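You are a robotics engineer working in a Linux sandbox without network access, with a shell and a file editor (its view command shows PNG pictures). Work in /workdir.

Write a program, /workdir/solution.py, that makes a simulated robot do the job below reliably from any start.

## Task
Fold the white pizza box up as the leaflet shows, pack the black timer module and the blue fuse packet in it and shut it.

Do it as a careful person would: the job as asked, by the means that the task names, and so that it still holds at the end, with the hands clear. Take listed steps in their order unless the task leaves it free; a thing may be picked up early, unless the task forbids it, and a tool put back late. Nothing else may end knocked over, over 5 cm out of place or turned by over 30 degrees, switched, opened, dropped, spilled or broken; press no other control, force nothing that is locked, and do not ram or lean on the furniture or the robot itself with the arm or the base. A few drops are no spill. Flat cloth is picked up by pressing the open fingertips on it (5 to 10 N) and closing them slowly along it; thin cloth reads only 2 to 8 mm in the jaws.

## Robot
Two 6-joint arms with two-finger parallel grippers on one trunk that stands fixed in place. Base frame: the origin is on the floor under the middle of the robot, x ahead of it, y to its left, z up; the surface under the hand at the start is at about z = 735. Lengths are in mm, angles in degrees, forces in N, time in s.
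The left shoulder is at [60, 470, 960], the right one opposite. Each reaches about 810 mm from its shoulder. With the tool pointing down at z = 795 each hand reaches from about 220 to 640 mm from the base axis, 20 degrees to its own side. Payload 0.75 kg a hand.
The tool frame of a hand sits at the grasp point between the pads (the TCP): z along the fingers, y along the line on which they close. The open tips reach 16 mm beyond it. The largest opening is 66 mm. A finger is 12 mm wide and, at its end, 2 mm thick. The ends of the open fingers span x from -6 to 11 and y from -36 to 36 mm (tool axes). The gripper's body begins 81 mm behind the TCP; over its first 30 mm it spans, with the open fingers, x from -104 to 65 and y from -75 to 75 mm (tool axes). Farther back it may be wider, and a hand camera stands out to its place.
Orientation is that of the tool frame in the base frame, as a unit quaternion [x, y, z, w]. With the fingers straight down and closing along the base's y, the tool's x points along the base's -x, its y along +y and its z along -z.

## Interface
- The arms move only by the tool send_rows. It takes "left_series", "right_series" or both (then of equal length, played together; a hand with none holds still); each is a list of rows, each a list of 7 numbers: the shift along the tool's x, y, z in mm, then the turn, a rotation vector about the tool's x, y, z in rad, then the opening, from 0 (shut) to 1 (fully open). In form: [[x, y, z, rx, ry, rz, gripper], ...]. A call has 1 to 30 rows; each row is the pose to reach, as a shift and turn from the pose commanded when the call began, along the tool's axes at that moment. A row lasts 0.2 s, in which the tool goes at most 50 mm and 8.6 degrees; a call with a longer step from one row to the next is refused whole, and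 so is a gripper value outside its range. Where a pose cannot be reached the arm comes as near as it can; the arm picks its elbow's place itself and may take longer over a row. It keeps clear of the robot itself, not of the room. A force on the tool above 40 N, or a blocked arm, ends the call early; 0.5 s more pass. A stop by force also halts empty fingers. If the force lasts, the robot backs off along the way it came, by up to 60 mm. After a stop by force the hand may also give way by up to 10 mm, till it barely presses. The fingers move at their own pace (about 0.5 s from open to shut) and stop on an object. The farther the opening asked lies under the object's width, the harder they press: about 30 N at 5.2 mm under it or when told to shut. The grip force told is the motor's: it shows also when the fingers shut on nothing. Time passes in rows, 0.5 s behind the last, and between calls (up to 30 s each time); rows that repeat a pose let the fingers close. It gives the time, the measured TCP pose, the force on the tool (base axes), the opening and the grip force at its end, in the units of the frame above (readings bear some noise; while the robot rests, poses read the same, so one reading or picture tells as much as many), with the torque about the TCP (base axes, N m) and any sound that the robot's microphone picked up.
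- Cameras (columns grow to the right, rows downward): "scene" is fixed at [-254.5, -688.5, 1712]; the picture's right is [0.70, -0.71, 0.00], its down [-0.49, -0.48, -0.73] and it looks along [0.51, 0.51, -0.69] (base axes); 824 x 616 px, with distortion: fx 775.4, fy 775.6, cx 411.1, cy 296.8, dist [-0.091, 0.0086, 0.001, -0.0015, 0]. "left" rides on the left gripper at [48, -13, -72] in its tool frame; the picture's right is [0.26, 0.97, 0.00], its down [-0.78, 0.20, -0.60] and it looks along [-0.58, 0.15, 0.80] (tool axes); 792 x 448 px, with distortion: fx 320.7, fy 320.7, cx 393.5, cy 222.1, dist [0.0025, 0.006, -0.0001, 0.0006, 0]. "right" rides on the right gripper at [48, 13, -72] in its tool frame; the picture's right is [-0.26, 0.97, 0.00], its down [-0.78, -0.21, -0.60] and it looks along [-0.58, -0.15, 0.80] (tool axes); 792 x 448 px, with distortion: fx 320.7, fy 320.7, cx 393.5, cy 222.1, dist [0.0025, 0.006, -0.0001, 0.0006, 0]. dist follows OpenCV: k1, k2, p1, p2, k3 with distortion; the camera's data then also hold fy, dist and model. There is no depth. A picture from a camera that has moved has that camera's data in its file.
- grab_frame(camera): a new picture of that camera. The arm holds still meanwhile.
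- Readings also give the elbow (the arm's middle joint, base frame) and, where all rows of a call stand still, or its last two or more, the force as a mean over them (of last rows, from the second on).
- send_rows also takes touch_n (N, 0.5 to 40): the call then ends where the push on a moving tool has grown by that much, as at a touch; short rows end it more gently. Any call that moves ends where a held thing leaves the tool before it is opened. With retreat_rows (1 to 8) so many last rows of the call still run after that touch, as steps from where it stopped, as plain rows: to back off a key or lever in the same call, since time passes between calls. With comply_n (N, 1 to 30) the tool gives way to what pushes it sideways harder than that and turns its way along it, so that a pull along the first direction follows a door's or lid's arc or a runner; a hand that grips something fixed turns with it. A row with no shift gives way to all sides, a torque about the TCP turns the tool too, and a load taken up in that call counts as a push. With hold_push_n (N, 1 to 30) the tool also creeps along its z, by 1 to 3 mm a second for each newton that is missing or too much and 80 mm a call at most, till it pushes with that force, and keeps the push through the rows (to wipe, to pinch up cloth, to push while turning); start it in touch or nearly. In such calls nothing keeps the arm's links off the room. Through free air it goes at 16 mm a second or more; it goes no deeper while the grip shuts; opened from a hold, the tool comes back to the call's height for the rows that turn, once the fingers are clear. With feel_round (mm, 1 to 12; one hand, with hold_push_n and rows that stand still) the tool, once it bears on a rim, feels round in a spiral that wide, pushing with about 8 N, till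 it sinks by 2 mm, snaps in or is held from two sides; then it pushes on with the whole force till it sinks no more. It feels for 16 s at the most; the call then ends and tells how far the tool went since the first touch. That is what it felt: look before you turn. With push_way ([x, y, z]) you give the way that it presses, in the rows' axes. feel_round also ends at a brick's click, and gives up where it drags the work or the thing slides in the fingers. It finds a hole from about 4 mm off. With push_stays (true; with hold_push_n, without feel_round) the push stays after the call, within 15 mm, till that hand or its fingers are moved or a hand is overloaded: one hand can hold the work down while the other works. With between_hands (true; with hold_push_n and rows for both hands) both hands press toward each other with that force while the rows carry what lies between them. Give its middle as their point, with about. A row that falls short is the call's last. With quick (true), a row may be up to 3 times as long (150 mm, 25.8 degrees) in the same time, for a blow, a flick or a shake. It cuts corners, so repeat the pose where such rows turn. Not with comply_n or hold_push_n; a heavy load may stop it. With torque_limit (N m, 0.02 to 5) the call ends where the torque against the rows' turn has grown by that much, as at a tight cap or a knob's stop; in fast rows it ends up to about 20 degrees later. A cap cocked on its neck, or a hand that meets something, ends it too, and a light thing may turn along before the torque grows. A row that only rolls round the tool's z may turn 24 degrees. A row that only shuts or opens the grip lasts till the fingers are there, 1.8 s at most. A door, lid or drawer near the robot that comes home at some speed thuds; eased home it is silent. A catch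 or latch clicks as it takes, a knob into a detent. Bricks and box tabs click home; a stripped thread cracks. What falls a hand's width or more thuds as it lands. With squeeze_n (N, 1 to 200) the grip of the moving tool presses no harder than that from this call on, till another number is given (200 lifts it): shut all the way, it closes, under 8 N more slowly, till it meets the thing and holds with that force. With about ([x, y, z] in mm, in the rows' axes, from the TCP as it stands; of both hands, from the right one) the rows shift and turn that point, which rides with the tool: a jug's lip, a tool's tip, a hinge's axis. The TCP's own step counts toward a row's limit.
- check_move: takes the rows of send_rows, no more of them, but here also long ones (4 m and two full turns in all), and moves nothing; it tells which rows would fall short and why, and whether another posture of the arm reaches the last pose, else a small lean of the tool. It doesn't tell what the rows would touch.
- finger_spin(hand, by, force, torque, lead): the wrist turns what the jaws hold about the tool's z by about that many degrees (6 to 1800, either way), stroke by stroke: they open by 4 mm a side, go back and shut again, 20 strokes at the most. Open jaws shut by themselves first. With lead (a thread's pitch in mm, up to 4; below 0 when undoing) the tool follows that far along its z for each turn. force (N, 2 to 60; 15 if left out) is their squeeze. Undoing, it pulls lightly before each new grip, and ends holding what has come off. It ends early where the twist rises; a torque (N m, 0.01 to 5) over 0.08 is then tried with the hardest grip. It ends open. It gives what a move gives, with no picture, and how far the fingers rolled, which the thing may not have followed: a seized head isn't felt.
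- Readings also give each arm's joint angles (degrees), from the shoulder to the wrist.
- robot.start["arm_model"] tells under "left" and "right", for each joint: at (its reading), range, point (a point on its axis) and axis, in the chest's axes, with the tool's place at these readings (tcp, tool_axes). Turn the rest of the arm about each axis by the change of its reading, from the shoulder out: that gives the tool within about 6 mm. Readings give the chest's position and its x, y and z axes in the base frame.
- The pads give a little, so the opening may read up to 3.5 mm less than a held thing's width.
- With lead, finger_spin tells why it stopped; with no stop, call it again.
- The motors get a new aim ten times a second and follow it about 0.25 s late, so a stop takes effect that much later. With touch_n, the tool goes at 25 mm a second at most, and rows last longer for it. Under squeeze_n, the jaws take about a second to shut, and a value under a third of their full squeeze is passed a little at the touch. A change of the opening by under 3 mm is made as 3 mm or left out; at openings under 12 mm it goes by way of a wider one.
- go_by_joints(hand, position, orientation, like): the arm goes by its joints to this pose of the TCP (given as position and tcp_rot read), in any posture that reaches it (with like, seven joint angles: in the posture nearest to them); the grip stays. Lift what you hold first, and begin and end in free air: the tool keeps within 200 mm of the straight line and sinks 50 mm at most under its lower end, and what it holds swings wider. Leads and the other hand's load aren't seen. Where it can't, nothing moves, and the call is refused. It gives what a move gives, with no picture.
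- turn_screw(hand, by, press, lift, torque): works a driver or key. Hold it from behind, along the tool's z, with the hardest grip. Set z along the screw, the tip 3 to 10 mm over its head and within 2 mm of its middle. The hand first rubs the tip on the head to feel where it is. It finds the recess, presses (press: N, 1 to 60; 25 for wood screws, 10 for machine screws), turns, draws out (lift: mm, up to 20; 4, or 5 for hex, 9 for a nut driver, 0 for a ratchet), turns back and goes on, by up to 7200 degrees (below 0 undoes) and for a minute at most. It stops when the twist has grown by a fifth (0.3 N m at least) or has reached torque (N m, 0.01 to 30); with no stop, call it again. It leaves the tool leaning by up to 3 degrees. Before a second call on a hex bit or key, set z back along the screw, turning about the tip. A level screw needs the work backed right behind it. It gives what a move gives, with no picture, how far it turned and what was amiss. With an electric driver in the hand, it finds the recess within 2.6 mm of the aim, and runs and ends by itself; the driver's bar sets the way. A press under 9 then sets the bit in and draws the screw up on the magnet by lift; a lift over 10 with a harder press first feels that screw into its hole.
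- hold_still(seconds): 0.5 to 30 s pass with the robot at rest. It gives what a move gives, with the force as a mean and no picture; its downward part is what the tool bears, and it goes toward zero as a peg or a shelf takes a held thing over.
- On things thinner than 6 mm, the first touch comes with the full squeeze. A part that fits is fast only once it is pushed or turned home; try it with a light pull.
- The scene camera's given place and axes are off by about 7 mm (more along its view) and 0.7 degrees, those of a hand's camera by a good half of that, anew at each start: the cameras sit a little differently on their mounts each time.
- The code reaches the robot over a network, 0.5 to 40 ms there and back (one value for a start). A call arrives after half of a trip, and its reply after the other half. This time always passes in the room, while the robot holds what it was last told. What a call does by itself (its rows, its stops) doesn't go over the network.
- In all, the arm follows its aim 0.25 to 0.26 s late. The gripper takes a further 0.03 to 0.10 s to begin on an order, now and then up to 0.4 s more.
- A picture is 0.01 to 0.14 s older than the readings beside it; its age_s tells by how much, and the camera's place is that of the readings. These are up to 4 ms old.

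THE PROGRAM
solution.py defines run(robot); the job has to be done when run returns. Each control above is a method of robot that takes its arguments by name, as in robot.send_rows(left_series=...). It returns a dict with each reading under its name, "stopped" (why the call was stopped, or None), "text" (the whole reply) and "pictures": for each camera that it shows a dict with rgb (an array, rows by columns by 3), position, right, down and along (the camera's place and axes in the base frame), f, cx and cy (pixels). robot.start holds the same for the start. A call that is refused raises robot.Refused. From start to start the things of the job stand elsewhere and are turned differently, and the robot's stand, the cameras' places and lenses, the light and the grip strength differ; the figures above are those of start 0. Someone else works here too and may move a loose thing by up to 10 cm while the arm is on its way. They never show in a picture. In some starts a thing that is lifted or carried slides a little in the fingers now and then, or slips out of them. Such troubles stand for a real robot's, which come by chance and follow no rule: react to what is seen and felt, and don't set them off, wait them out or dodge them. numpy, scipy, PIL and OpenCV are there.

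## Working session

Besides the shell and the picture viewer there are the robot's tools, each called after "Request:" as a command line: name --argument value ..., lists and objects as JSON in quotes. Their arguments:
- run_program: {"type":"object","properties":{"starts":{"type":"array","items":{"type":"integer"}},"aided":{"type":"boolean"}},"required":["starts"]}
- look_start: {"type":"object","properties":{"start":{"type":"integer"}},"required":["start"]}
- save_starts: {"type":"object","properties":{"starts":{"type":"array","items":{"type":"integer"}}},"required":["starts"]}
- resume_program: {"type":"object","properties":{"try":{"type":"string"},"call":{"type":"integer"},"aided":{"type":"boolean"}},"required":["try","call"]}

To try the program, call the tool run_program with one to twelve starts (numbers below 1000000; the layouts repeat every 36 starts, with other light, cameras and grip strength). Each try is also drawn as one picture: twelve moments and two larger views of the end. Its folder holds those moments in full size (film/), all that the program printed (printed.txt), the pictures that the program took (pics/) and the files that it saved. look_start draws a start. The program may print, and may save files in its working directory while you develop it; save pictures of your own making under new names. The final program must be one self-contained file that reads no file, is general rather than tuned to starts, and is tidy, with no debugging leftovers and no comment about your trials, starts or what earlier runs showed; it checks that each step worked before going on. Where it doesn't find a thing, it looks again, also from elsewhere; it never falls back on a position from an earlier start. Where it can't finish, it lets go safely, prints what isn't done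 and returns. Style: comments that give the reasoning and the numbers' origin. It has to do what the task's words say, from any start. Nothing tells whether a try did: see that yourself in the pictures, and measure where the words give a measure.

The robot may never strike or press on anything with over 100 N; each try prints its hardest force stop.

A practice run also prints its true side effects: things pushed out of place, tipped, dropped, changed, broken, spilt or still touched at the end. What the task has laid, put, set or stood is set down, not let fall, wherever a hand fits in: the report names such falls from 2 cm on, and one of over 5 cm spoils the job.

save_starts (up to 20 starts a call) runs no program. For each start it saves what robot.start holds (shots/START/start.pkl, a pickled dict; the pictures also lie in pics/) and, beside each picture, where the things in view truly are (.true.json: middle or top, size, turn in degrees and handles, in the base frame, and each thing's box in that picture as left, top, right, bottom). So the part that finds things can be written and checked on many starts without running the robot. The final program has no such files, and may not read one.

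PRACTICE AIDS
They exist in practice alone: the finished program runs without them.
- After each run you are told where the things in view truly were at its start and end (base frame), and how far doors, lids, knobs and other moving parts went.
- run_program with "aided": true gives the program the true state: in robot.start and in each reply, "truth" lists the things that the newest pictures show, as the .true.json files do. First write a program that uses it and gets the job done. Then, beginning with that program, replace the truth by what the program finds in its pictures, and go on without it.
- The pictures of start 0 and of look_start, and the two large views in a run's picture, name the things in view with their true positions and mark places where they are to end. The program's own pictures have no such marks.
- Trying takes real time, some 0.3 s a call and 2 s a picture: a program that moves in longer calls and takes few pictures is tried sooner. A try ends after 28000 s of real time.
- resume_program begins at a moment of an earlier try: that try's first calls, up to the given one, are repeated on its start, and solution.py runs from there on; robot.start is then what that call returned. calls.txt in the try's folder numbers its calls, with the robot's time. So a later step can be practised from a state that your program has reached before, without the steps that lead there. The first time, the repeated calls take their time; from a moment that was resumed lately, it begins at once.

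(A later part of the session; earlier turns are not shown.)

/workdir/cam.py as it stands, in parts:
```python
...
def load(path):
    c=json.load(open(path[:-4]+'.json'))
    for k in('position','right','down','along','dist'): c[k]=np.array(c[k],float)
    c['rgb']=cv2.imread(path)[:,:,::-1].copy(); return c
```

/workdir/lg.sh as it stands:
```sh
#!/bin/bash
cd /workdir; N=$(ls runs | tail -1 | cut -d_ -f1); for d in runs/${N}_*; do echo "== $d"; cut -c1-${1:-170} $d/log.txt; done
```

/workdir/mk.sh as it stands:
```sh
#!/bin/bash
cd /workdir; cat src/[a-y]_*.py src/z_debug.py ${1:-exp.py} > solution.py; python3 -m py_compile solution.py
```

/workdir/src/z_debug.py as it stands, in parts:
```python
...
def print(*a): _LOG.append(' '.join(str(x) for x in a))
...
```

```bash
cd /workdir; cat src_041/d_ops.py
```

```text
class Job:
    def __init__(self, robot):
        self.bot = Bot(robot); self.L, self.R = self.bot.left, self.bot.right
        self.box = None; self.edge = 250.

    def outward(self, arm, point): return unit((point - SHOULDER[arm.hand]) * [1, 1, 0])

    def pressing_pose(self, arm, points, avoid, cards, tilts=(20, 30, 40), fan=(-90, -60, -30, 0, 30, 60, 90)):
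        """The way to lean the shut hand on these points that best keeps clear of the rest."""
        best = (-1e9, None, None); out = self.outward(arm, points[0])
        for tilt in tilts:
            for az in fan:
                way = Rz(az) @ out
                for roll in (0, -45, 45, -90, 90):
                    R = leaning(way, tilt, np.cross(Z, way)) @ Rz(roll); at = low_corner(R); clear = 30.
                    for point, others, card in zip(points, avoid, cards):
                        p = point - R @ at; q, margin = arm.fit(p, R); S = arm.spheres((p, R), 0)
                        clear = min(clear, margin + 15, abs(q[4]) + 10, room_gap(S) + 10, gap(S, others), gap(S, card) + 10)
                    score = clear - abs(az) / 20 - abs(roll) / 30 - abs(tilt - 25) / 8
                    if score > best[0]: best = score, R, clear
        return best[1], best[2]

    def press(self, arm, point, R, force):
        at = low_corner(R)
        return arm.path().over(point + Z * 10, R, at, grip=0).to(point, load=-Z * force, n=4)

    def park(self, arm):
        s = -SIGN[arm.hand]; p = np.array([330., 330 * s, TABLE + 130]); out = self.outward(arm, p)
        return arm.path().over(p, leaning(out, 5, np.cross(Z, out)))

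    GRABS = [('lid', 0, 165), ('lid', -60, 185), ('lid', 60, 185), ('back', -65, 83), ('back', 65, 83), ('side-', -113, 0), ('side+', 113, 0),
             ('front', 0, -85), ('front', -65, -85), ('front', 65, -85), ('base', 0, -15), ('base', -40, 0), ('base', 40, 0)]
    def slide(self, goal, tol=8.):
        goal = np.array(goal, float)
        for _ in range(8):
            box = self.see(); move = goal - box.place; move[2] = (move[2] + 180) % 360 - 180
            if np.hypot(*move[:2]) < tol and abs(move[2]) < tol / 2: return
            best = None
            for part in (1, .7, .45, .25):
                boxes = [box.copy(box.place + move * part * t) for t in (0, .5, 1)]
                tracks = [np.array([b.at(u, v, CARD) for b in boxes]) for n, u, v in self.GRABS if abs(box.angle[n]) < 25]
                tracks = [t for t in tracks if t[:, 0].min() > self.edge + 15]
                ok = {a: [t for t in tracks if np.linalg.norm((t - SHOULDER[a.hand])[:, :2], axis=1).max() < 670] for a in (self.L, self.R)}
                pairs = [(min(np.linalg.norm(a[0] - b[0]), 260) + (a - b)[:, 1].min(), a, b) for a in ok[self.L] for b in ok[self.R] if (a - b)[:, 1].min() > 110]
                if pairs: best = max(pairs, key=lambda p: p[0]); break
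            cards = [b.standing() for b in boxes]; none = [np.zeros((0, 4))] * 3
            RL, cl = self.pressing_pose(self.L, best[1], none, cards, fan=(-30, 0, 30))
            RR, cr = self.pressing_pose(self.R, best[2], [self.L.spheres((p - RL @ TIP, RL), 0) for p in best[1]], cards, fan=(-30, 0, 30))
            print('slide', move, part, box.local(best[1][0]), box.local(best[2][0]), round(cl), round(cr))
            N = 9
            self.press(self.L, best[1][0], RL, N).play(self.press(self.R, best[2][0], RR, N))
            n = int(max(np.linalg.norm(t[2] - t[0]) for t in best[1:]) / 8) + 2; paths = []
            for arm, R, track in ((self.L, RL, best[1]), (self.R, RR, best[2])):
                spot = box.local(track[0]); path = arm.path(); last = track[0]
                for t in np.arange(1, n + 1) / n:
                    p = box.copy(box.place + move * part * t).at(*spot); d = p - last; last = p
                    path.add(p, R, low_corner(R), load=-Z * N + d / max(np.linalg.norm(d), 2) * N * .35)
                paths.append(path.to(load=-Z * N, n=1).to(n=2).by(Z * 40))
            paths[0].play(paths[1])

    def log(self, s, arm, f):
        box = self.box; self.see(arm); print(' ', s, box.local(arm.point(f)), box.local(box.at(0, 0) + arm.force), self.bot.other(arm).force, angles()); self.box = box

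    def best_way(self, arm, ways, score=False):
        """Of several ways to do a stroke (each a list of path entries), the one with the most room."""
        def room(way):
            worst = 25.; q = None
            for point, R, at, grip, *_ in way:
                q, margin = arm.fit(point - R @ at, R, q)
                worst = min(worst, margin + 5, abs(q[4]) - 5, room_gap(arm.spheres((point - R @ at, R), grip * 66)) + 8, (175 - abs(q[5])) / 3)
            return worst
        scores = {k: room(w) - cost for k, (cost, w) in ways.items()}
        key = max(scores, key=scores.get); print('  way', arm.hand, key, round(scores[key]))
        return (key, np.vstack([arm.spheres((p - R @ at, R), g * 66) for p, R, at, g, *_ in ways[key][1]]), scores[key])[:2 + score]

    def hold_down(self, arm, spots, avoid, cards, force=14):
        best = max(((*self.pressing_pose(arm, [p], [avoid], [cards]), p) for p in spots), key=lambda o: min(o[1], 20))
        print('  hold', arm.hand, self.box.local(best[2]), round(best[1]), best[0][:, 2])
        return self.press(arm, best[2], best[0], force)

    def scoop(self, edge, d, slope, tilt, sign, skew, under):
        """Outer finger of the open hand on a free edge's lower corner, its tip `under` mm past it."""
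        R = leaning(-d, tilt, sign * d) @ Ry(skew); down = -d * sind(tilt + 5) - Z * cosd(tilt + 5)
        corner = edge - (Z * cosd(slope) - d * sind(slope)) * CARD / 2
        return corner + down * np.clip((corner[2] - TABLE - 2 - abs(skew) / 12) / -down[2], 0, under), R, finger(sign), 1.

    SKEWS = (0, -15, 15, -30, 30)
    def lift_rest(self, name, far, arm, top=48.):
        """Press a panel flat and raise the far edge of the blank, which bends the panel's crease."""
        holder = self.bot.other(arm); flat = self.box.angle[far] < 7
        def pose(a, sign, skew):
            box = self.box.copy(**{name: 0}); H, d, _ = box.crease(name); d = -d
            G, _, depth = box.crease(far); slope = a * 1.2 + box.angle[far]; r = d * cosd(a) + Z * sind(a)
            edge = H + r * ((G - H) @ d) + (d * cosd(slope) + Z * sind(slope)) * depth
            if flat: return (*self.scoop(edge, d, slope, 8 + a * .3, sign, 0, 0), -r * 7 + Z * .3)
            return (*self.scoop(edge, d, slope, 26, sign, skew, 12 + a / 6), np.zeros(3))
        way, S = self.best_way(arm, {(s, k): (abs(k) / 5, [pose(a, s, k) for a in (0, top / 2, top)]) for s in (1, -1) for k in self.SKEWS[:1 if flat else 5]})
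        H, d, _ = self.box.crease(name); d = -d; along = np.cross(Z, d)
        raised = np.array([[*(H + along * v + (d * cosd(top) + Z * sind(top)) * r), 3] for v in range(-150, 250, 25) for r in range(10, 200, 20)])
        tip, R, f, _, load = pose(0, *way)
        self.hold_down(holder, [H - d * 20 + Z * 1.5], S, raised).play(arm.path().over(tip + d * (6 if flat else 18) + Z * 40, R, f, grip=1))
        self.see(arm); tip, R, f, _, load = pose(0, *way)
        arm.path().to(tip + (d * 5 + Z * 10 if flat else d * 16 + Z), R, f).play(); arm.settle(f)
        if flat:
            arm.path().to(tip + d * 4, at=f, load=-Z * 1.5, n=3).wait(1).to(tip, load=load - Z, n=4).play()
            for a in (.2, .6, 1.2): arm.path().add(*pose(a, *way)).play()
            path = arm.path()
        else: path = arm.path().to(tip, at=f, n=3)
        for a in (2, 3, 4.5, 6, 8, 10, *np.arange(12.5, top + 1, 2.5)): path.add(*pose(a, *way))
        path.play(); self.log(f'top {self.box.local(pose(top, *way)[0])}', arm, f)
        path = arm.path()
        for a in np.arange(top - 5, 8, -5): path.add(*pose(a, *way)[:4], pose(a, *way)[4] * np.interp(a, [15, 30], [0, .5]))
        path.by(d * 22).by(Z * 30).play(); holder.path().to(n=2).by(Z * 40).play()

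    def fold(self, name, arm, spots, top=170., dwell=1., stiff=1.):
        holder = self.bot.other(arm); a0 = self.box.angle[name]
        def pose(a, sign, skew):
            H, d, depth = self.box.crease(name)
            r, n = d * cosd(a) + Z * sind(a), Z * cosd(a) - d * sind(a)
            tip, R, f, grip = self.scoop(H + r * depth, d, a, np.interp(a, [20, 90, 172], [26, 6, 28]), sign, skew, 11)
            if a > 85: tip = H + r * (depth - 11) - n * CARD / 2
            return tip, R, f, grip, n * stiff * np.interp(a - a0, [0, 20, 160], [0, 2, 4])
        way, S = self.best_way(arm, {(s, k): (abs(k) / 5, [pose(a, s, k) for a in (a0, 60, 90, top)]) for s in (1, -1) for k in self.SKEWS})
        d = self.box.crease(name)[1]; tip, R, f, _, _ = pose(a0, *way)
        cards = np.vstack([self.box.standing(), self.box.copy(**{name: 90}).standing()])
        self.hold_down(holder, [self.box.at(*s, CARD) for s in spots], S, cards).play(arm.path().over(tip + d * 20 + Z * 30, R, f, grip=1))
        self.see(arm); a0 = self.box.angle[name]; tip, R, f, _, _ = pose(a0, *way)
        arm.path().to(tip + d * 16 + Z, R, f).play(); arm.settle(f)
        path = arm.path().to(tip, at=f, n=3)
        for a in np.linspace(a0, top, int((top - a0) / 7) + 2)[1:]: path.add(*pose(a, *way))
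        path.play(); self.log(f'top {self.box.local(pose(top, *way)[0])}', arm, f)
        self.bot.hold(dwell); path = arm.path()
        for a in np.arange(top - 10, .6 * top - 12, -10): path.add(*pose(a, *way)[:4])
        path.by(Z * 55).play(holder.path().wait(len(path) - 2).to(n=2).by(Z * 70))

    def pinch_pose(self, box, name, spot, sign, lean, width=0.):
        """Fingers astride a standing panel, pointing at the table and leaning in the panel's plane."""
        Q, t = box.frames()[name]; n = Q[:, 2]
        return t + Q @ [*spot, 0], frame(-Z + n * n[2], n * sign) @ Ry(lean * sign), TIP, width / 66

    def fold_ear(self, name, arm, top=146., dwell=8.):
        s = 1 if name[-1] == '+' else -1; e = -1 if 'front' in name else 1; side = 'side' + name[-1]; holder = self.bot.other(arm)
        def pose(a, sign, lean, width=0., wall=76.):
            Q, t = self.box.copy(**{name: a, side: np.interp(a, [0, 40], [self.box.angle[side], wall])}).frames()[name]; point = t + Q @ [s * 115, e * 93, 0]; n = Q[:, 2]
            z = -s * Q[:, 0] + self.outward(arm, point) * np.tan(np.radians(lean))
            return point, frame(z - n * (n @ z), n * sign), TIP, width / 66
        way, S = self.best_way(arm, {(g, k): (k / 4, [pose(a, g, k) for a in np.linspace(0, top, 7)]) for g in (1, -1) for k in (0, 15, 28)})
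        tip, R, f, grip = pose(0, *way, 26)
        self.hold_down(holder, [self.box.at(u, v, CARD) for u in (0, -s * 50) for v in ((130, 180) if e < 0 else (-100, -135))], S, self.box.standing(), 9).play(arm.path().over(tip + Z * 35, R, f, grip))
        self.see(arm); a0 = self.box.angle[name]
        arm.path().to(*pose(a0, *way, 26), n=4).play(); arm.settle()
        arm.path().add(*pose(a0, *way)).wait(2).play(); path = arm.path()
        for a in np.linspace(a0, top, int((top - a0) / 7) + 2)[1:]: path.add(*pose(a, *way))
        path.play(); self.log(f'{self.box.local(pose(top, *way)[0])} {arm.width}', arm, TIP)
        self.bot.hold(dwell); path = arm.path()
        for a, wall in zip(np.linspace(top, .58 * top, 9), np.linspace(76, 84, 9)): path.add(*pose(a, *way, 0, wall))
        path.add(*pose(a, *way, 20, wall)).wait(2).by(Z * 55).play(holder.path().wait(len(path) - 2).to(n=2).by(Z * 70))

    def prebend(self, name, arm, handles, spots, top=42., dwell=3.):
        """Press a panel flat and tip the rest of the box up by a standing wall, which bends the panel's crease."""
        holder = self.bot.other(arm)
        def tipped(a):
            H, d, _ = self.box.crease(name); return H, turn(np.cross(Z, d), a)
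        def pose(a, handle, sign, lean, follow, width=0.):
            point, R, at, grip = self.pinch_pose(self.box, handle[0], handle[1:], sign, lean, width); H, T = tipped(a)
            if handle[0] == 'front': point = point + self.box.V * 3.4
            return H + T @ (point - H), tipped(a * follow)[1] @ R, at, grip
        way, S = self.best_way(arm, {(h, g, k, f): (abs(k) / 6 + 12 * (1 - f), [pose(a, h, g, k, f) for a in (0, top / 2, top)]) for h in handles for g in (1, -1) for k in (0, 15, -15, 30, -30) for f in (1, .6, .2)})
        H, T = tipped(top); cards = self.box.standing(); cards = np.vstack([cards, np.column_stack([H + (cards[:, :3] - H) @ T.T, cards[:, 3]])])
        tip, R, f, grip = pose(0, *way, 30)
        self.hold_down(holder, [self.box.at(*s, CARD) for s in spots], S, cards).play(arm.path().over(tip - R[:, 2] * 35, R, f, grip))
        self.see(arm)
        arm.path().to(*pose(0, *way, 30), n=4).play(); arm.settle()
        arm.path().add(*pose(0, *way)).wait(2).play(squeeze_n=6); path = arm.path()
        for a in np.linspace(0, top, 12)[1:]: path.add(*pose(a, *way), load=Z * 2)
        path.play(); self.log(f'{self.box.local(pose(top, *way)[0])} {arm.width}', arm, TIP)
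        self.bot.hold(dwell); path = arm.path()
        for a in np.linspace(top, .45 * top, 6): path.add(*pose(a, *way))
        path.play(); holder.path().to(n=2).by(Z * 60).play(); path = arm.path()
        for a in np.linspace(.45 * top, 0, 6): path.add(*pose(a, *way))
        path.add(*pose(0, *way, 28)).wait(2).by(-R[:, 2] * 45).play(squeeze_n=200)

    def roll_front(self, arm):
        holder = self.bot.other(arm); a0 = self.box.angle['front']
        def pose(a, sign, skew):
            """a runs on past 90 by the curl of the two upper creases."""
            curl = max(a - 90, 0); V = self.box.V
            Q, t = self.box.copy(front=min(a, 90), top=curl / 2, inner=curl / 2).frames()['inner']; n = Q[:, 2]
            tilt = np.interp(a, [90, 180, 200, 225, 250], [35, 20, 8, -2, -3])
            tip = t + Q @ [20, -111.3 - 30, -CARD / 2]
            if a < 76: tip = t + Q @ [20, -152.3, -CARD / 2] + 11 * (V * sind(14) - Z * cosd(14))
            width = np.interp(a, [45, 90, 150, 180], [14, 66, 66, 46]) if a < 190 else (self.box.local(tip)[1] + 64) / cosd(tilt)
            load = n * np.interp(a, [a0, a0 + 25, 85, 100, 200, 250], [0, 2, 2.5, 6, 6, 6]) + V * np.interp(a, [190, 250], [0, 6])
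            return tip, leaning(V, tilt, sign * V) @ Ry(skew), finger(sign, width + (3 if a < 150 else 0)), width / 66, load
        way, S = self.best_way(arm, {(s, k): (abs(k) / 5, [pose(a, s, k) for a in (a0, 60, 90, 135, 180, 225, 270)]) for s in (1, -1) for k in self.SKEWS})
        tip, R, f, grip, _ = pose(a0, *way); V = self.box.V
        self.hold_down(holder, [self.box.at(u, 28, CARD) for u in (0, 20)], S, self.box.standing(), 16).play(arm.path().over(tip - V * 20 + Z * 30, R, f, grip))
        self.see(arm); a0 = self.box.angle['front']; tip, R, f, grip, _ = pose(a0, *way)
        arm.path().to(tip - V * 16, R, f).play(); arm.settle(f)
        path = arm.path().to(tip, at=f, n=3); lo = a0
        for hi in (170, 215, 245, 270):
            for a in np.linspace(lo, hi, int((hi - lo) / 6) + 2)[1:]: path.add(*pose(a, *way))
            path.play(); self.log(f'{hi} {self.box.local(pose(hi, *way)[0])} w{pose(hi, *way)[3] * 66:.0f}/{arm.width}', arm, pose(hi, *way)[2]); path = arm.path(); lo = hi
        path.add(*pose(270, *way)[:3], 0, pose(270, *way)[4]).wait(2).play(squeeze_n=16); self.log(f'shut {arm.width}', arm, TIP)
        U = self.box.U; spot = self.box.at(-72, -56, 49); S = arm.spheres()
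        Rs = [leaning(U, t, g * U) @ Ry(k) for t in (25, 35) for g in (1, -1) for k in (0, 10, -10)]
        sc = [min(gap(S, holder.spheres((spot - R @ TIP, R), 0)), holder.fit(spot - R @ TIP, R)[1], room_gap(holder.spheres((spot - R @ TIP, R), 0)), 20) for R in Rs]
        print(np.round(sc)); R = Rs[int(np.argmax(sc))]
        holder.path().to(n=2).by(Z * 70).over(self.box.at(-90, 40, 90), R).to(spot + Z * 25 - U * 20).to(spot + Z * 6).play(); holder.settle(); self.log('over', holder, TIP)
        for F in (5, 10, 15, 20, 25):
            holder.path().to(spot, load=-Z * F, n=2).wait(2).play(); self.log(f'press {F} {arm.width}', holder, TIP)
        holder.path().to(n=2).by(Z * 30 - U * 20).play()
        arm.path().to(grip=.45, n=3).by(Z * 60).play(); self.log(f'open', arm, TIP)

    def raise_lid(self, arm, top=100., dwell=8.):
        holder = self.bot.other(arm)
        def pose(a, sign, skew):
            V = self.box.V; box = self.box.copy(back=min(a, 90), lid=max(a - 90, 0)); Q, t = box.frames()['lid']; tilt = np.interp(a, [0, 30, 70], [38, 30, 18])
            Qf, tf = box.frames()['flap']; tip = tf + Qf @ [0, 217.7 + 8, -CARD / 2] + Q[:, 1] * np.interp(a, [0, 90], [1, 3.5])
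            return tip, leaning(-V, tilt, sign * V) @ Ry(skew), finger(sign), 1., Q[:, 2] * np.interp(a, [0, 15], [0, 1.8])
        way, S = self.best_way(arm, {(s, k): (abs(k) / 5, [pose(a, s, k) for a in (0, top / 2, top)]) for s in (1, -1) for k in self.SKEWS})
        cards = np.vstack([self.box.standing(), self.box.copy(back=90).standing()]); V = self.box.V
        tip, R, f, grip, _ = pose(0, *way)
        self.hold_down(holder, [self.box.at(u, v, CARD) for u in (0, -30, 30) for v in (0, 15)], S, cards).play(arm.path().over(tip + V * 22 + Z * 55, R, f, grip, 100))
        self.see(arm); tip, R, f, grip, load = pose(0, *way)
        arm.path().to(tip + V * 16, R, f).play(); arm.settle(f)
        path = arm.path().to(tip, at=f, n=3, load=load); lo = 0
        for hi in (20, 45, top):
            for a in np.linspace(lo, hi, int((hi - lo) / 4) + 2)[1:]: path.add(*pose(a, *way))
            path.play(); self.log(f'{hi} {self.box.local(pose(hi, *way)[0])}', arm, f); path = arm.path(); lo = hi
        self.bot.hold(dwell)
        for a in np.arange(top - 8, 35, -8): path.add(*pose(a, *way)[:4])
        path.by(V * 12).by(Z * 70).play(holder.path().wait(len(path) - 2).to(n=2).by(Z * 70))

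    def shut(self, arm):
        tucker = self.bot.other(arm); a0 = self.box.angle['back'] + self.box.angle['lid'] * .7; U, V = self.box.U, self.box.V
        def pose(a, sign, skew):
            Q, t = self.box.copy(back=min(a, 90), lid=max(a - 90, 0)).frames()['lid']; n = Q[:, 2]; r = np.interp(a, [80, 140, 148], [100, 104, 55])
            tip = t + Q @ [0, 104.7 + r, -CARD / 2]
            if a < 81: tip = t + Q @ [0, 217.7, -CARD / 2] - np.interp(a, [a0, 81], [16, 13]) * (V * sind(9) + Z * cosd(9))
            width = np.interp(a, [160, 170], [60, 66]); tilt = np.interp(a, [100, 135, 148, 158], [30, 22, 22, 30])
            load = unit(n - Z * np.interp(a, [100, 140], [0, 1])) * np.interp(a, [a0, 90, 140, 148], [0, 2, 2.8, 5])
            return tip, leaning(-V, tilt, sign * V) @ Ry(skew), finger(-sign, width + 2), width / 66, load
        way, S = self.best_way(arm, {(s, k): (abs(k) / 5, [pose(a, s, k) for a in (a0, 90, 135, 180)]) for s in (1, -1) for k in self.SKEWS})
        def front(v, h, sign, skew): return self.box.at(0, v, h), leaning(V, 45, sign * V) @ Ry(skew), TIP, 0.
        tuck, _ = self.best_way(tucker, {(s, k): (abs(k) / 5, [front(v, h, s, k) for v, h in ((-56, 46), (-85, 75), (-45, 55))]) for s in (1, -1) for k in self.SKEWS})
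        tip, R, f, grip, _ = pose(a0, *way); spot, RT, _, _ = front(-56, 46.5, *tuck)
        tucker.path().over(spot + Z * 12, RT, TIP, 0).play(arm.path().over(tip + V * 22 + Z * 10, R, f, grip, 170)); tucker.settle()
        tucker.path().to(spot, load=-Z * 14, n=4).play(); self.log('hold', tucker, TIP)
        path = arm.path().to(tip, at=f, n=3); lo = a0
        for hi in (90, 140, 148, 158):
            for a in np.linspace(lo, hi, int((hi - lo) / (1 if hi == 148 else 4)) + 2)[1:]: path.add(*pose(a, *way))
            path.play(); self.log(f'{hi} {self.box.local(pose(hi, *way)[0])}', arm, pose(hi, *way)[2]); path = arm.path(); lo = hi
            if hi == 148: tucker.path().to(n=2).by(Z * 6).by(-V * 35 + Z * 8).to(self.box.at(0, -88, 78)).play()
        tucker.settle(); tip, R, f, grip, load = pose(158, *way); back = finger(way[0], grip * 66); F = 0; lift = 0
        for v, h, a, F0 in ((-66, 73, 158, 1), (-58, 68, 159, 3), (-52, 64, 160, 2), (-49, 62, 160, 1), (-49, 61, 160, 0), (-49.5, 55, 163, 0), (-50, 50, 166, 0)):
            F += F0; tip, R, f, grip, load = pose(a, *way)
            tucker.path().to(self.box.at(0, v, h + lift), load=V * F, n=2).play(arm.path().to(tip, R, f, grip, load=load - V * F, n=2))
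            got = self.box.local(tucker.point()); wall = self.box.local(arm.point(finger(way[0], grip * 66)))
            miss = (v - 63) - (got[1] - wall[1]); print('  tuck', v, h, round(F, 1), got, wall, round(miss, 1)); self.log('', tucker, TIP)
            if v > -60: F += .2 * miss; lift += .7 * (h - got[2])
        tucker.path().to(n=2).by(-V * 25 + Z * 5).play(arm.path().to(load=load, n=2)); self.log('left', arm, f)
        path = arm.path()
        for a in (170, 174, 178, 181): path.add(*pose(a, *way)[:4], -Z * 6)
        path.play(); self.log('down', arm, f)
        for F in (10, 14):
            arm.path().to(load=-Z * F, n=2).wait(2).play(); self.log(f'press {F}', arm, f)
        self.bot.hold(10); arm.path().to(n=2).by(Z * 8 + V * 3, n=3).play(); self.log('8 up', arm, f)
        arm.path().by(Z * 45 + V * 10, n=5).play(); self.log('53 up', arm, f)
```

```bash
cd /workdir; ./mk.sh; cat src_041/b_box.py | head -60; sed -n 1,60p src_041/a_base.py | head -5
```

```text
def both_halves(points): return points + [(-u, v) for u, v in points[::-1]]
# name: (parent, point on the crease, direction from the crease to the free edge, outline)
PANELS = {
    'base': (None, (0, 0), (0, 0), both_halves([(91.5, -61.5), (91.5, 61.5)])),
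    'front': ('base', (0, -61.5), (0, -1), both_halves([(92.8, -104.5), (92.8, -61.5)])),
    'top': ('front', (0, -104.5), (0, -1), both_halves([(88.9, -111.3), (88.9, -104.5)])),
    'inner': ('top', (0, -111.3), (0, -1), both_halves([(33, -152.3), (34, -155.3), (67, -155.3), (68, -152.3), (85.4, -152.3), (88.5, -111.3)])),
    'back': ('base', (0, 61.5), (0, 1), both_halves([(91.45, 61.5), (91.45, 104.7)])),
    'lid': ('back', (0, 104.7), (0, 1), both_halves([(87.9, 104.7), (87.9, 217.7)])),
    'flap': ('lid', (0, 217.7), (0, 1), both_halves([(82.3, 217.7), (70.8, 252.2)]))}
for s, tag in ((-1, '-'), (1, '+')):
    for name, parent, crease, way, outline in (
            ('side', 'base', (91.5, 0), (1, 0), [(91.5, -58.4), (134.3, -58.4), (134.3, 58.4), (91.5, 58.4)]),
            ('front ear', 'side' + tag, (113.3, -58.2), (0, -1), [(94.5, -114.1), (122.3, -114.1), (132.2, -94), (132.2, -58.2), (94.5, -58.2)]),
            ('back ear', 'side' + tag, (113.3, 58.2), (0, 1), [(94.5, 58.2), (132.3, 58.2), (132.3, 88.5), (122.5, 108.4), (94.5, 108.4)]),
            ('wing', 'lid', (86.9, 173), (1, 0), [(86.9, 110.3), (94, 111.5), (100.6, 116.2), (109.3, 126.3), (116.3, 137.9), (121.9, 149.5), (121.9, 197.3), (86.9, 211.2)])):
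        PANELS[name + tag] = (parent, (s * crease[0], crease[1]), (s * way[0], way[1]), [(s * u, v) for u, v in outline][::s])
CARD = 3.0

class Box:
    def __init__(self, x, y, yaw, angles=None):
        self.place = np.array([x, y, yaw], float); self.angle = dict.fromkeys(PANELS, 0.); self.angle.update(angles or {})
    def copy(self, place=None, **angles): return Box(*(self.place if place is None else place), {**self.angle, **angles})
    @property
    def U(self): return Rz(self.place[2])[:, 0]
    @property
    def V(self): return Rz(self.place[2])[:, 1]
    def at(self, u, v, h=0.): return np.array([*self.place[:2], TABLE]) + Rz(self.place[2]) @ [u, v, h]
    def local(self, p): return (p - self.at(0, 0)) @ Rz(self.place[2])
    def frames(self):
        F = {'base': (Rz(self.place[2]), self.at(0, 0, CARD / 2))}
        for name, (parent, crease, way, _) in PANELS.items():
            if parent:
                R, t = F[parent]; c = np.array([*crease, 0.])
                Q = R @ rmat(np.array([way[1], -way[0], 0.]) * np.radians(self.angle[name]))
                F[name] = Q, t + R @ c - Q @ c
        return F
    def crease(self, name):
        """Middle of a crease, the way its panel points when unfolded, and the panel's depth."""
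        parent, crease, way, outline = PANELS[name]; R, t = self.frames()[parent]
        return t + R @ [*crease, 0], R @ [*way, 0], ((np.array(outline) - crease) @ way).max()
    def standing(self, skip=()):
        """Small spheres that cover whatever stands up from the table."""
        P = np.vstack([t + GRID[n] @ R.T for n, (R, t) in self.frames().items() if n not in skip])
        P = P[P[:, 2] > TABLE + 8]; return np.column_stack([P, np.full(len(P), 3.)])
def panel_grid(outline):
    o = np.array(outline, 'f4'); lo, hi = o.min(0), o.max(0)
    g = [(u, v, 0) for u in np.linspace(lo[0], hi[0], int((hi - lo)[0] / 12) + 2) for v in np.linspace(lo[1], hi[1], int((hi - lo)[1] / 12) + 2)
         if cv2.pointPolygonTest(o, (u, v), True) > -1]
    return np.array(g)
GRID = {n: panel_grid(p[3]) for n, p in PANELS.items()}
import re
import numpy as np, cv2
from scipy.spatial.transform import Rotation as Rot
from scipy.optimize import least_squares
from scipy.ndimage import map_coordinates
```

Request:
run_program --starts '[33,17]' --aided true

```text
start 33: the program ran to its end; ended at 321 s after 149 calls; force stops 0; side effects: none; picture: runs/042_start33/film.png
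truly, at the start (base frame, mm): white pizza box middle [401.0, 39.0, 736.0], turned -3.0 degrees; black timer module middle [427.0, -329.0, 752.0], turned -172.0 degrees; white pizza box inside top [401.0, 41.0, 738.0], turned -3.0 degrees; blue fuse packet middle [416.0, -250.0, 752.0], turned -172.0 degrees; white pizza box left side middle [288.0, 46.0, 736.0], turned to 0.0 degrees (shut 90.0, open 0.0); white pizza box left back ear middle [293.0, 128.0, 736.0], turned to 0.0 degrees (shut 90.0, open 0.0); white pizza box back wall middle [405.0, 122.0, 736.0], turned to -0.0 degrees (shut 90.0, open 0.0); white pizza box front wall middle [396.0, -44.0, 736.0], turned to -0.0 degrees (shut 90.0, open 0.0); white pizza box left front ear middle [283.0, -39.0, 736.0], turned to -0.0 degrees (shut 90.0, open 0.0); white pizza box wall top middle [394.0, -69.0, 736.0], turned to -0.0 degrees (shut 90.0, open 0.0); white pizza box inner wall middle [393.0, -93.0, 736.0], turned to 0.0 degrees (shut 90.0, open 0.0); white pizza box left lid wing middle [308.0, 209.0, 736.0], turned to 0.0 degrees (shut 90.0, open 0.0); white pizza box lid middle [410.0, 200.0, 736.0], turned to -0.0 degrees (shut 90.0, open 0.0); white pizza box right side middle [514.0, 32.0, 736.0], turned to 0.0 degrees (shut 90.0, open 0.0); small goods board middle [421.0, -284.0, 739.0], turned -172.0 degrees; white pizza box right back ear middle [518.0, 115.0, 736.0], turned to 0.0 degrees (shut 90.0, open 0.0)
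truly, at the end (base frame, mm): white pizza box middle [401.0, 39.0, 736.0], turned -3.0 degrees; black timer module middle [427.0, -329.0, 752.0], turned -172.0 degrees; white pizza box inside top [401.0, 41.0, 738.0], turned -3.0 degrees; blue fuse packet middle [416.0, -250.0, 752.0], turned -172.0 degrees; small goods board middle [421.0, -284.0, 739.0], turned -172.0 degrees; white pizza box lid flap middle [414.0, 274.0, 736.0], turned to 0.0 degrees (shut 90.0, open 0.0); white pizza box left lid wing middle [308.0, 209.0, 736.0], turned to 0.0 degrees (shut 90.0, open 0.0); white pizza box lid middle [410.0, 200.0, 736.0], turned to -0.0 degrees (shut 90.0, open 0.0); white pizza box left back ear middle [293.0, 128.0, 736.0], turned to 0.0 degrees (shut 90.0, open 0.0); white pizza box back wall middle [405.0, 122.0, 736.0], turned to -0.0 degrees (shut 90.0, open 0.0); white pizza box right lid wing middle [513.0, 197.0, 736.0], turned to 0.0 degrees (shut 90.0, open 0.0); yellow towel middle [609.0, -437.0, 759.0], its own corners [[627.0, -353.0, 738.0], [683.0, -443.0, 740.0], [641.0, -587.0, 748.0], [632.0, -372.0, 775.0]], 24% lying open; white pizza box inner wall middle [393.0, -93.0, 736.0], turned to 0.0 degrees (shut 90.0, open 0.0); white pizza box wall top middle [394.0, -69.0, 736.0], turned to -0.0 degrees (shut 90.0, open 0.0); white pizza box left side middle [288.0, 46.0, 736.0], turned to 0.0 degrees (shut 90.0, open 0.0); blue t-shirt middle [626.0, 517.0, 781.0], its own corners (two of the hem, then the upper outer ends) [[669.0, 615.0, 737.0], [650.0, 583.0, 736.0], [586.0, 614.0, 766.0], [600.0, 613.0, 739.0]], the middle of its top edge [605.0, 458.0, 814.0], 12% lying open
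truly, parts that move: white pizza box left side turns from 90 (shut) to 0 (open) degrees: 0 at the start, 0 to 0 on the way, 0 at the end; white pizza box left back ear turns from 90 (shut) to 0 (open) degrees: 0 at the start, 0 to 0 on the way, 0 at the end; white pizza box back wall turns from 90 (shut) to 0 (open) degrees: -0 at the start, -0 to -0 on the way, -0 at the end; white pizza box front wall turns from 90 (shut) to 0 (open) degrees: -0 at the start, -0 to -0 on the way, -0 at the end; white pizza box left front ear turns from 90 (shut) to 0 (open) degrees: -0 at the start, -0 to -0 on the way, -0 at the end; white pizza box wall top turns from 90 (shut) to 0 (open) degrees: -0 at the start, -0 to -0 on the way, -0 at the end; white pizza box inner wall turns from 90 (shut) to 0 (open) degrees: 0 at the start, 0 to 0 on the way, 0 at the end; white pizza box left lid wing turns from 90 (shut) to 0 (open) degrees: 0 at the start, 0 to 0 on the way, 0 at the end
cent call last):
  File "solution.py", line 970, in run
    try: main(_Spy(robot))
         ~~~~^^^^^^^^^^^^^
  File "solution.py", line 974, in main
    import time;t=time.time();bot=Bot(robot);E=Eyes(bot);E.calibrate();print('real',time.time()-t,'cpu',time.process_time(),bot.reply['time_s'])
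                                                         ~~~~~~~~~~~^^
  File "solution.py", line 928, in calibrate
    raise Trouble('the blank was not found')
<run_path>.Trouble: the blank was not found

start 17: the program ran to its end; ended at 103 s after 52 calls; force stops 0; side effects: none; picture: runs/042_start17/film.png
truly, at the start (base frame, mm): white pizza box middle [475.0, 30.0, 736.0], turned -2.0 degrees; black timer module middle [545.0, -227.0, 752.0], turned -19.0 degrees; white pizza box inside top [475.0, 32.0, 738.0], turned -2.0 degrees; blue fuse packet middle [519.0, -303.0, 752.0], turned -19.0 degrees; white pizza box inner wall middle [472.0, -102.0, 736.0], turned to 0.0 degrees (shut 90.0, open 0.0); white pizza box left front ear middle [360.0, -52.0, 736.0], turned to -0.0 degrees (shut 90.0, open 0.0); small goods board middle [531.0, -270.0, 739.0], turned -19.0 degrees; white pizza box wall top middle [472.0, -78.0, 736.0], turned to -0.0 degrees (shut 90.0, open 0.0); white pizza box front wall middle [473.0, -53.0, 736.0], turned to -0.0 degrees (shut 90.0, open 0.0); white pizza box left back ear middle [365.0, 116.0, 736.0], turned to 0.0 degrees (shut 90.0, open 0.0); white pizza box left side middle [362.0, 33.0, 736.0], turned to 0.0 degrees (shut 90.0, open 0.0); white pizza box left lid wing middle [377.0, 197.0, 736.0], turned to 0.0 degrees (shut 90.0, open 0.0); white pizza box right front ear middle [586.0, -58.0, 736.0], turned to -0.0 degrees (shut 90.0, open 0.0); white pizza box back wall middle [478.0, 114.0, 736.0], turned to -0.0 degrees (shut 90.0, open 0.0); white pizza box lid middle [480.0, 191.0, 736.0], turned to -0.0 degrees (shut 90.0, open 0.0); white pizza box right side middle [589.0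, 27.0, 736.0], turned to 0.0 degrees (shut 90.0, open 0.0)
truly, at the end (base frame, mm): white pizza box middle [475.0, 30.0, 736.0], turned -2.0 degrees; black timer module middle [545.0, -227.0, 752.0], turned -19.0 degrees; white pizza box inside top [475.0, 32.0, 738.0], turned -2.0 degrees; blue fuse packet middle [519.0, -303.0, 752.0], turned -19.0 degrees; white pizza box left front ear middle [360.0, -52.0, 736.0], turned to -0.0 degrees (shut 90.0, open 0.0); white pizza box lid middle [480.0, 191.0, 736.0], turned to -0.0 degrees (shut 90.0, open 0.0); white pizza box lid flap middle [482.0, 265.0, 736.0], turned to 0.0 degrees (shut 90.0, open 0.0); white pizza box back wall middle [478.0, 114.0, 736.0], turned to -0.0 degrees (shut 90.0, open 0.0); white pizza box left side middle [362.0, 33.0, 736.0], turned to 0.0 degrees (shut 90.0, open 0.0); white pizza box wall top middle [472.0, -78.0, 736.0], turned to -0.0 degrees (shut 90.0, open 0.0); white pizza box front wall middle [473.0, -53.0, 736.0], turned to -0.0 degrees (shut 90.0, open 0.0); white pizza box right lid wing middle [583.0, 191.0, 736.0], turned to 0.0 degrees (shut 90.0, open 0.0); white pizza box inner wall middle [472.0, -102.0, 736.0], turned to 0.0 degrees (shut 90.0, open 0.0); white pizza box right back ear middle [591.0, 110.0, 736.0], turned to 0.0 degrees (shut 90.0, open 0.0); white pizza box right side middle [589.0, 27.0, 736.0], turned to 0.0 degrees (shut 90.0, open 0.0); white pizza box right front ear middle [586.0, -58.0, 736.0], turned to -0.0 degrees (shut 90.0, open 0.0)
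truly, parts that move: white pizza box inner wall turns from 90 (shut) to 0 (open) degrees: 0 at the start, 0 to 0 on the way, 0 at the end; white pizza box left front ear turns from 90 (shut) to 0 (open) degrees: -0 at the start, -0 to -0 on the way, -0 at the end; white pizza box wall top turns from 90 (shut) to 0 (open) degrees: -0 at the start, -0 to -0 on the way, -0 at the end; white pizza box front wall turns from 90 (shut) to 0 (open) degrees: -0 at the start, -0 to -0 on the way, -0 at the end; white pizza box left back ear turns from 90 (shut) to 0 (open) degrees: 0 at the start, 0 to 0 on the way, 0 at the end; white pizza box left side turns from 90 (shut) to 0 (open) degrees: 0 at the start, 0 to 0 on the way, 0 at the end; white pizza box left lid wing turns from 90 (shut) to 0 (open) degrees: 0 at the start, 0 to 0 on the way, 0 at the end; white pizza box right front ear turns from 90 (shut) to 0 (open) degrees: -0 at the start, -0 to -0 on the way, -0 at the end
```

```bash
cd /workdir; ./lg.sh 200; ls runs/042_start33 runs/042_start33/pics | head -30
```

```text
== runs/042_start17
misfit [2.4 3.8 3.  1.5 4.1 2.2 4.1 2.8 3.2 2.3 2.2 2.1 1.2 0.9 2.3 1.7 1.5 1.6 2.  1.3] [474.7  27.1  -2.1]
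real 81.16069316864014 cpu 4.189312119 100.1
[ 1.    0.06  0.03 -1.01 -1.62 -2.48 -2.32 -1.94 -2.25 -0.62  0.16  0.1  -0.11 -0.09  1.92  0.26 -0.11]
[ 0.04 -0.22 -0.01 -1.42  1.22  0.33 -1.64  0.12  8.18  0.09  0.13  0.02 -0.    0.    0.8  -0.04  0.31]
[  0.01 367.97] [ 528. -272.] #49  |[475.44  30.2   -1.6 ]
#52  |[474.72  27.14  -2.14] [np.float64(244.0), np.int64(246)]
== runs/042_start33
misfit [ 8.2  3.6 13.  12.1  7.   9.5 15.3  8.3  6.5  5.4  1.5  2.   2.6  1.5  1.1  1.   2.   1.1  2.3  2.3] [393.8  43.3  -3.4]
misfit [ 4.8  2.1 12.4  7.6  9.1  4.1  8.7 19.   4.7  2.5  2.1  1.8  1.8  1.6  1.4  1.9  2.   1.3  3.1  1.7] [392.9  44.   -3.3]
misfit [ 8.4  4.9 14.3 15.5  5.6  8.6 17.4 12.8 10.8  5.7  1.1  1.9  2.1  1.   2.1  1.4  1.6  1.9  2.9  2.4] [393.1  44.   -3.2]
Traceback (most recent call last):
  File "solution.py", line 970, in run
    try: main(_Spy(robot))
         ~~~~^^^^^^^^^^^^^
  File "solution.py", line 974, in main
    import time;t=time.time();bot=Bot(robot);E=Eyes(bot);E.calibrate();print('real',time.time()-t,'cpu',time.process_time(),bot.reply['time_s'])
                                                         ~~~~~~~~~~~^^
  File "solution.py", line 928, in calibrate
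    raise Trouble('the blank was not found')
<run_path>.Trouble: the blank was not found

runs/042_start33:
calls.txt
film
film.png
log.txt
pics
printed.txt
rec.pkl
solution.py

runs/042_start33/pics:
000_left.json
000_left.png
000_right.json
000_right.png
000_scene.json
000_scene.png
004_scene.json
004_scene.png
006_left.json
006_left.png
010_left.json
010_left.png
013_left.json
013_left.png
015_left.json
015_left.png
018_left.json
018_left.png
020_left.json
```

```bash
cd /workdir; cat cam.py; head -12 runs/042_start33/calls.txt; ls runs/042_start33/pics | grep png | tr '\n' ' ' | cut -c1-900; cat runs/042_start33/pics/006_left.json; python3 -c "
import pickle
r=pickle.load(open('runs/042_start33/rec.pkl','rb'))
for i,(k,kw,x) in enumerate(r[:12]): print(i+1,k,list(kw)[:3],x.get('time_s'),x.get('left_joint angles'))
print(list(r[3][2]))
"
```

```text
import numpy as np,cv2,json,pickle
def project(c,P):
    P=np.asarray(P,float)-c['position']
    x=P@c['right'];y=P@c['down'];z=P@c['along']
    x=x/z;y=y/z;k1,k2,p1,p2,k3=c['dist'];r2=x*x+y*y
    d=1+k1*r2+k2*r2*r2+k3*r2**3
    xd=x*d+2*p1*x*y+p2*(r2+2*x*x);yd=y*d+p1*(r2+2*y*y)+2*p2*x*y
    return np.stack([c['f']*xd+c['cx'],c['fy']*yd+c['cy']],-1)
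def load(path):
    c=json.load(open(path[:-4]+'.json'))
    for k in('position','right','down','along','dist'): c[k]=np.array(c[k],float)
    c['rgb']=cv2.imread(path)[:,:,::-1].copy(); return c
1 0.8 s go_by_joints
2 1.5 s go_by_joints
3 4.3 s send_rows
4 4.3 s grab_frame
5 7.0 s send_rows
6 7.0 s grab_frame
7 14.1 s send_rows
8 16.6 s send_rows
9 16.7 s grab_frame
10 20.5 s send_rows
11 20.5 s grab_frame
12 24.4 s send_rows
000_left.png 000_right.png 000_scene.png 004_scene.png 006_left.png 010_left.png 013_left.png 015_left.png 018_left.png 020_left.png 023_left.png 027_left.png 030_left.png 032_left.png 036_right.png 040_right.png 043_right.png 045_right.png 049_right.png 051_right.png 055_right.png 057_right.png 060_right.png 062_right.png 066_scene.png 068_left.png 072_left.png 075_left.png 077_left.png 080_left.png 082_left.png 084_left.png 087_left.png 091_left.png 093_left.png 097_right.png 101_right.png 103_right.png 106_right.png 109_right.png 112_right.png 115_right.png 118_right.png 120_right.png 122_right.png 126_scene.png 128_left.png 132_left.png 134_left.png 136_left.png 139_left.png 141_left.png 143_left.png 147_left.png 149_left.png 151_left.png 155_right.png 158_right.png 160_right.png 163_right.png 166_right.png 168_right.png 172_right.png 174_right.png 176_right.png 178_right.png 
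{"position": [354.9, 173.9, 1111.9], "right": [-0.4348, 0.9005, 0.0012], "down": [0.7235, 0.3485, 0.5959], "along": [0.5362, 0.26, -0.803], "f": 320.7, "cx": 393.5, "cy": 222.1, "fy": 320.7, "dist": [0.0025, 0.006, -0.0001, 0.0006, 0], "model": "radial", "age_s": 0.038}1 go_by_joints ['hand', 'position', 'orientation'] 0.8 [55.2, 31.5, 0.0, 60.0, 0.0, 89.9, 55.0]
2 go_by_joints ['hand', 'position', 'orientation'] 1.5 [55.2, 31.5, 0.0, 60.0, 0.0, 89.9, 55.0]
3 send_rows ['left_series', 'right_series'] 4.3 [22.4, -17.0, 0.0, 119.0, 0.1, 77.6, 22.4]
4 grab_frame ['camera'] None None
5 send_rows ['left_series'] 7.0 [39.0, 15.3, 0.0, 73.7, 0.0, 91.1, 49.9]
6 grab_frame ['camera'] None None
7 send_rows ['left_series'] 14.1 [41.3, 13.4, 0.0, 107.2, 0.1, 31.3, -150.6]
8 send_rows ['left_series'] 16.6 [41.9, 13.0, 0.0, 116.1, 0.3, 31.6, -151.0]
9 grab_frame ['camera'] None None
10 send_rows ['left_series'] 20.5 [79.0, 24.6, 0.0, 92.9, -42.7, 74.6, -148.7]
11 grab_frame ['camera'] None None
12 send_rows ['left_series'] 24.4 [51.2, 49.6, 0.0, 47.8, 0.9, 83.1, -119.5]
['stopped', 'taken', 'truth']
```

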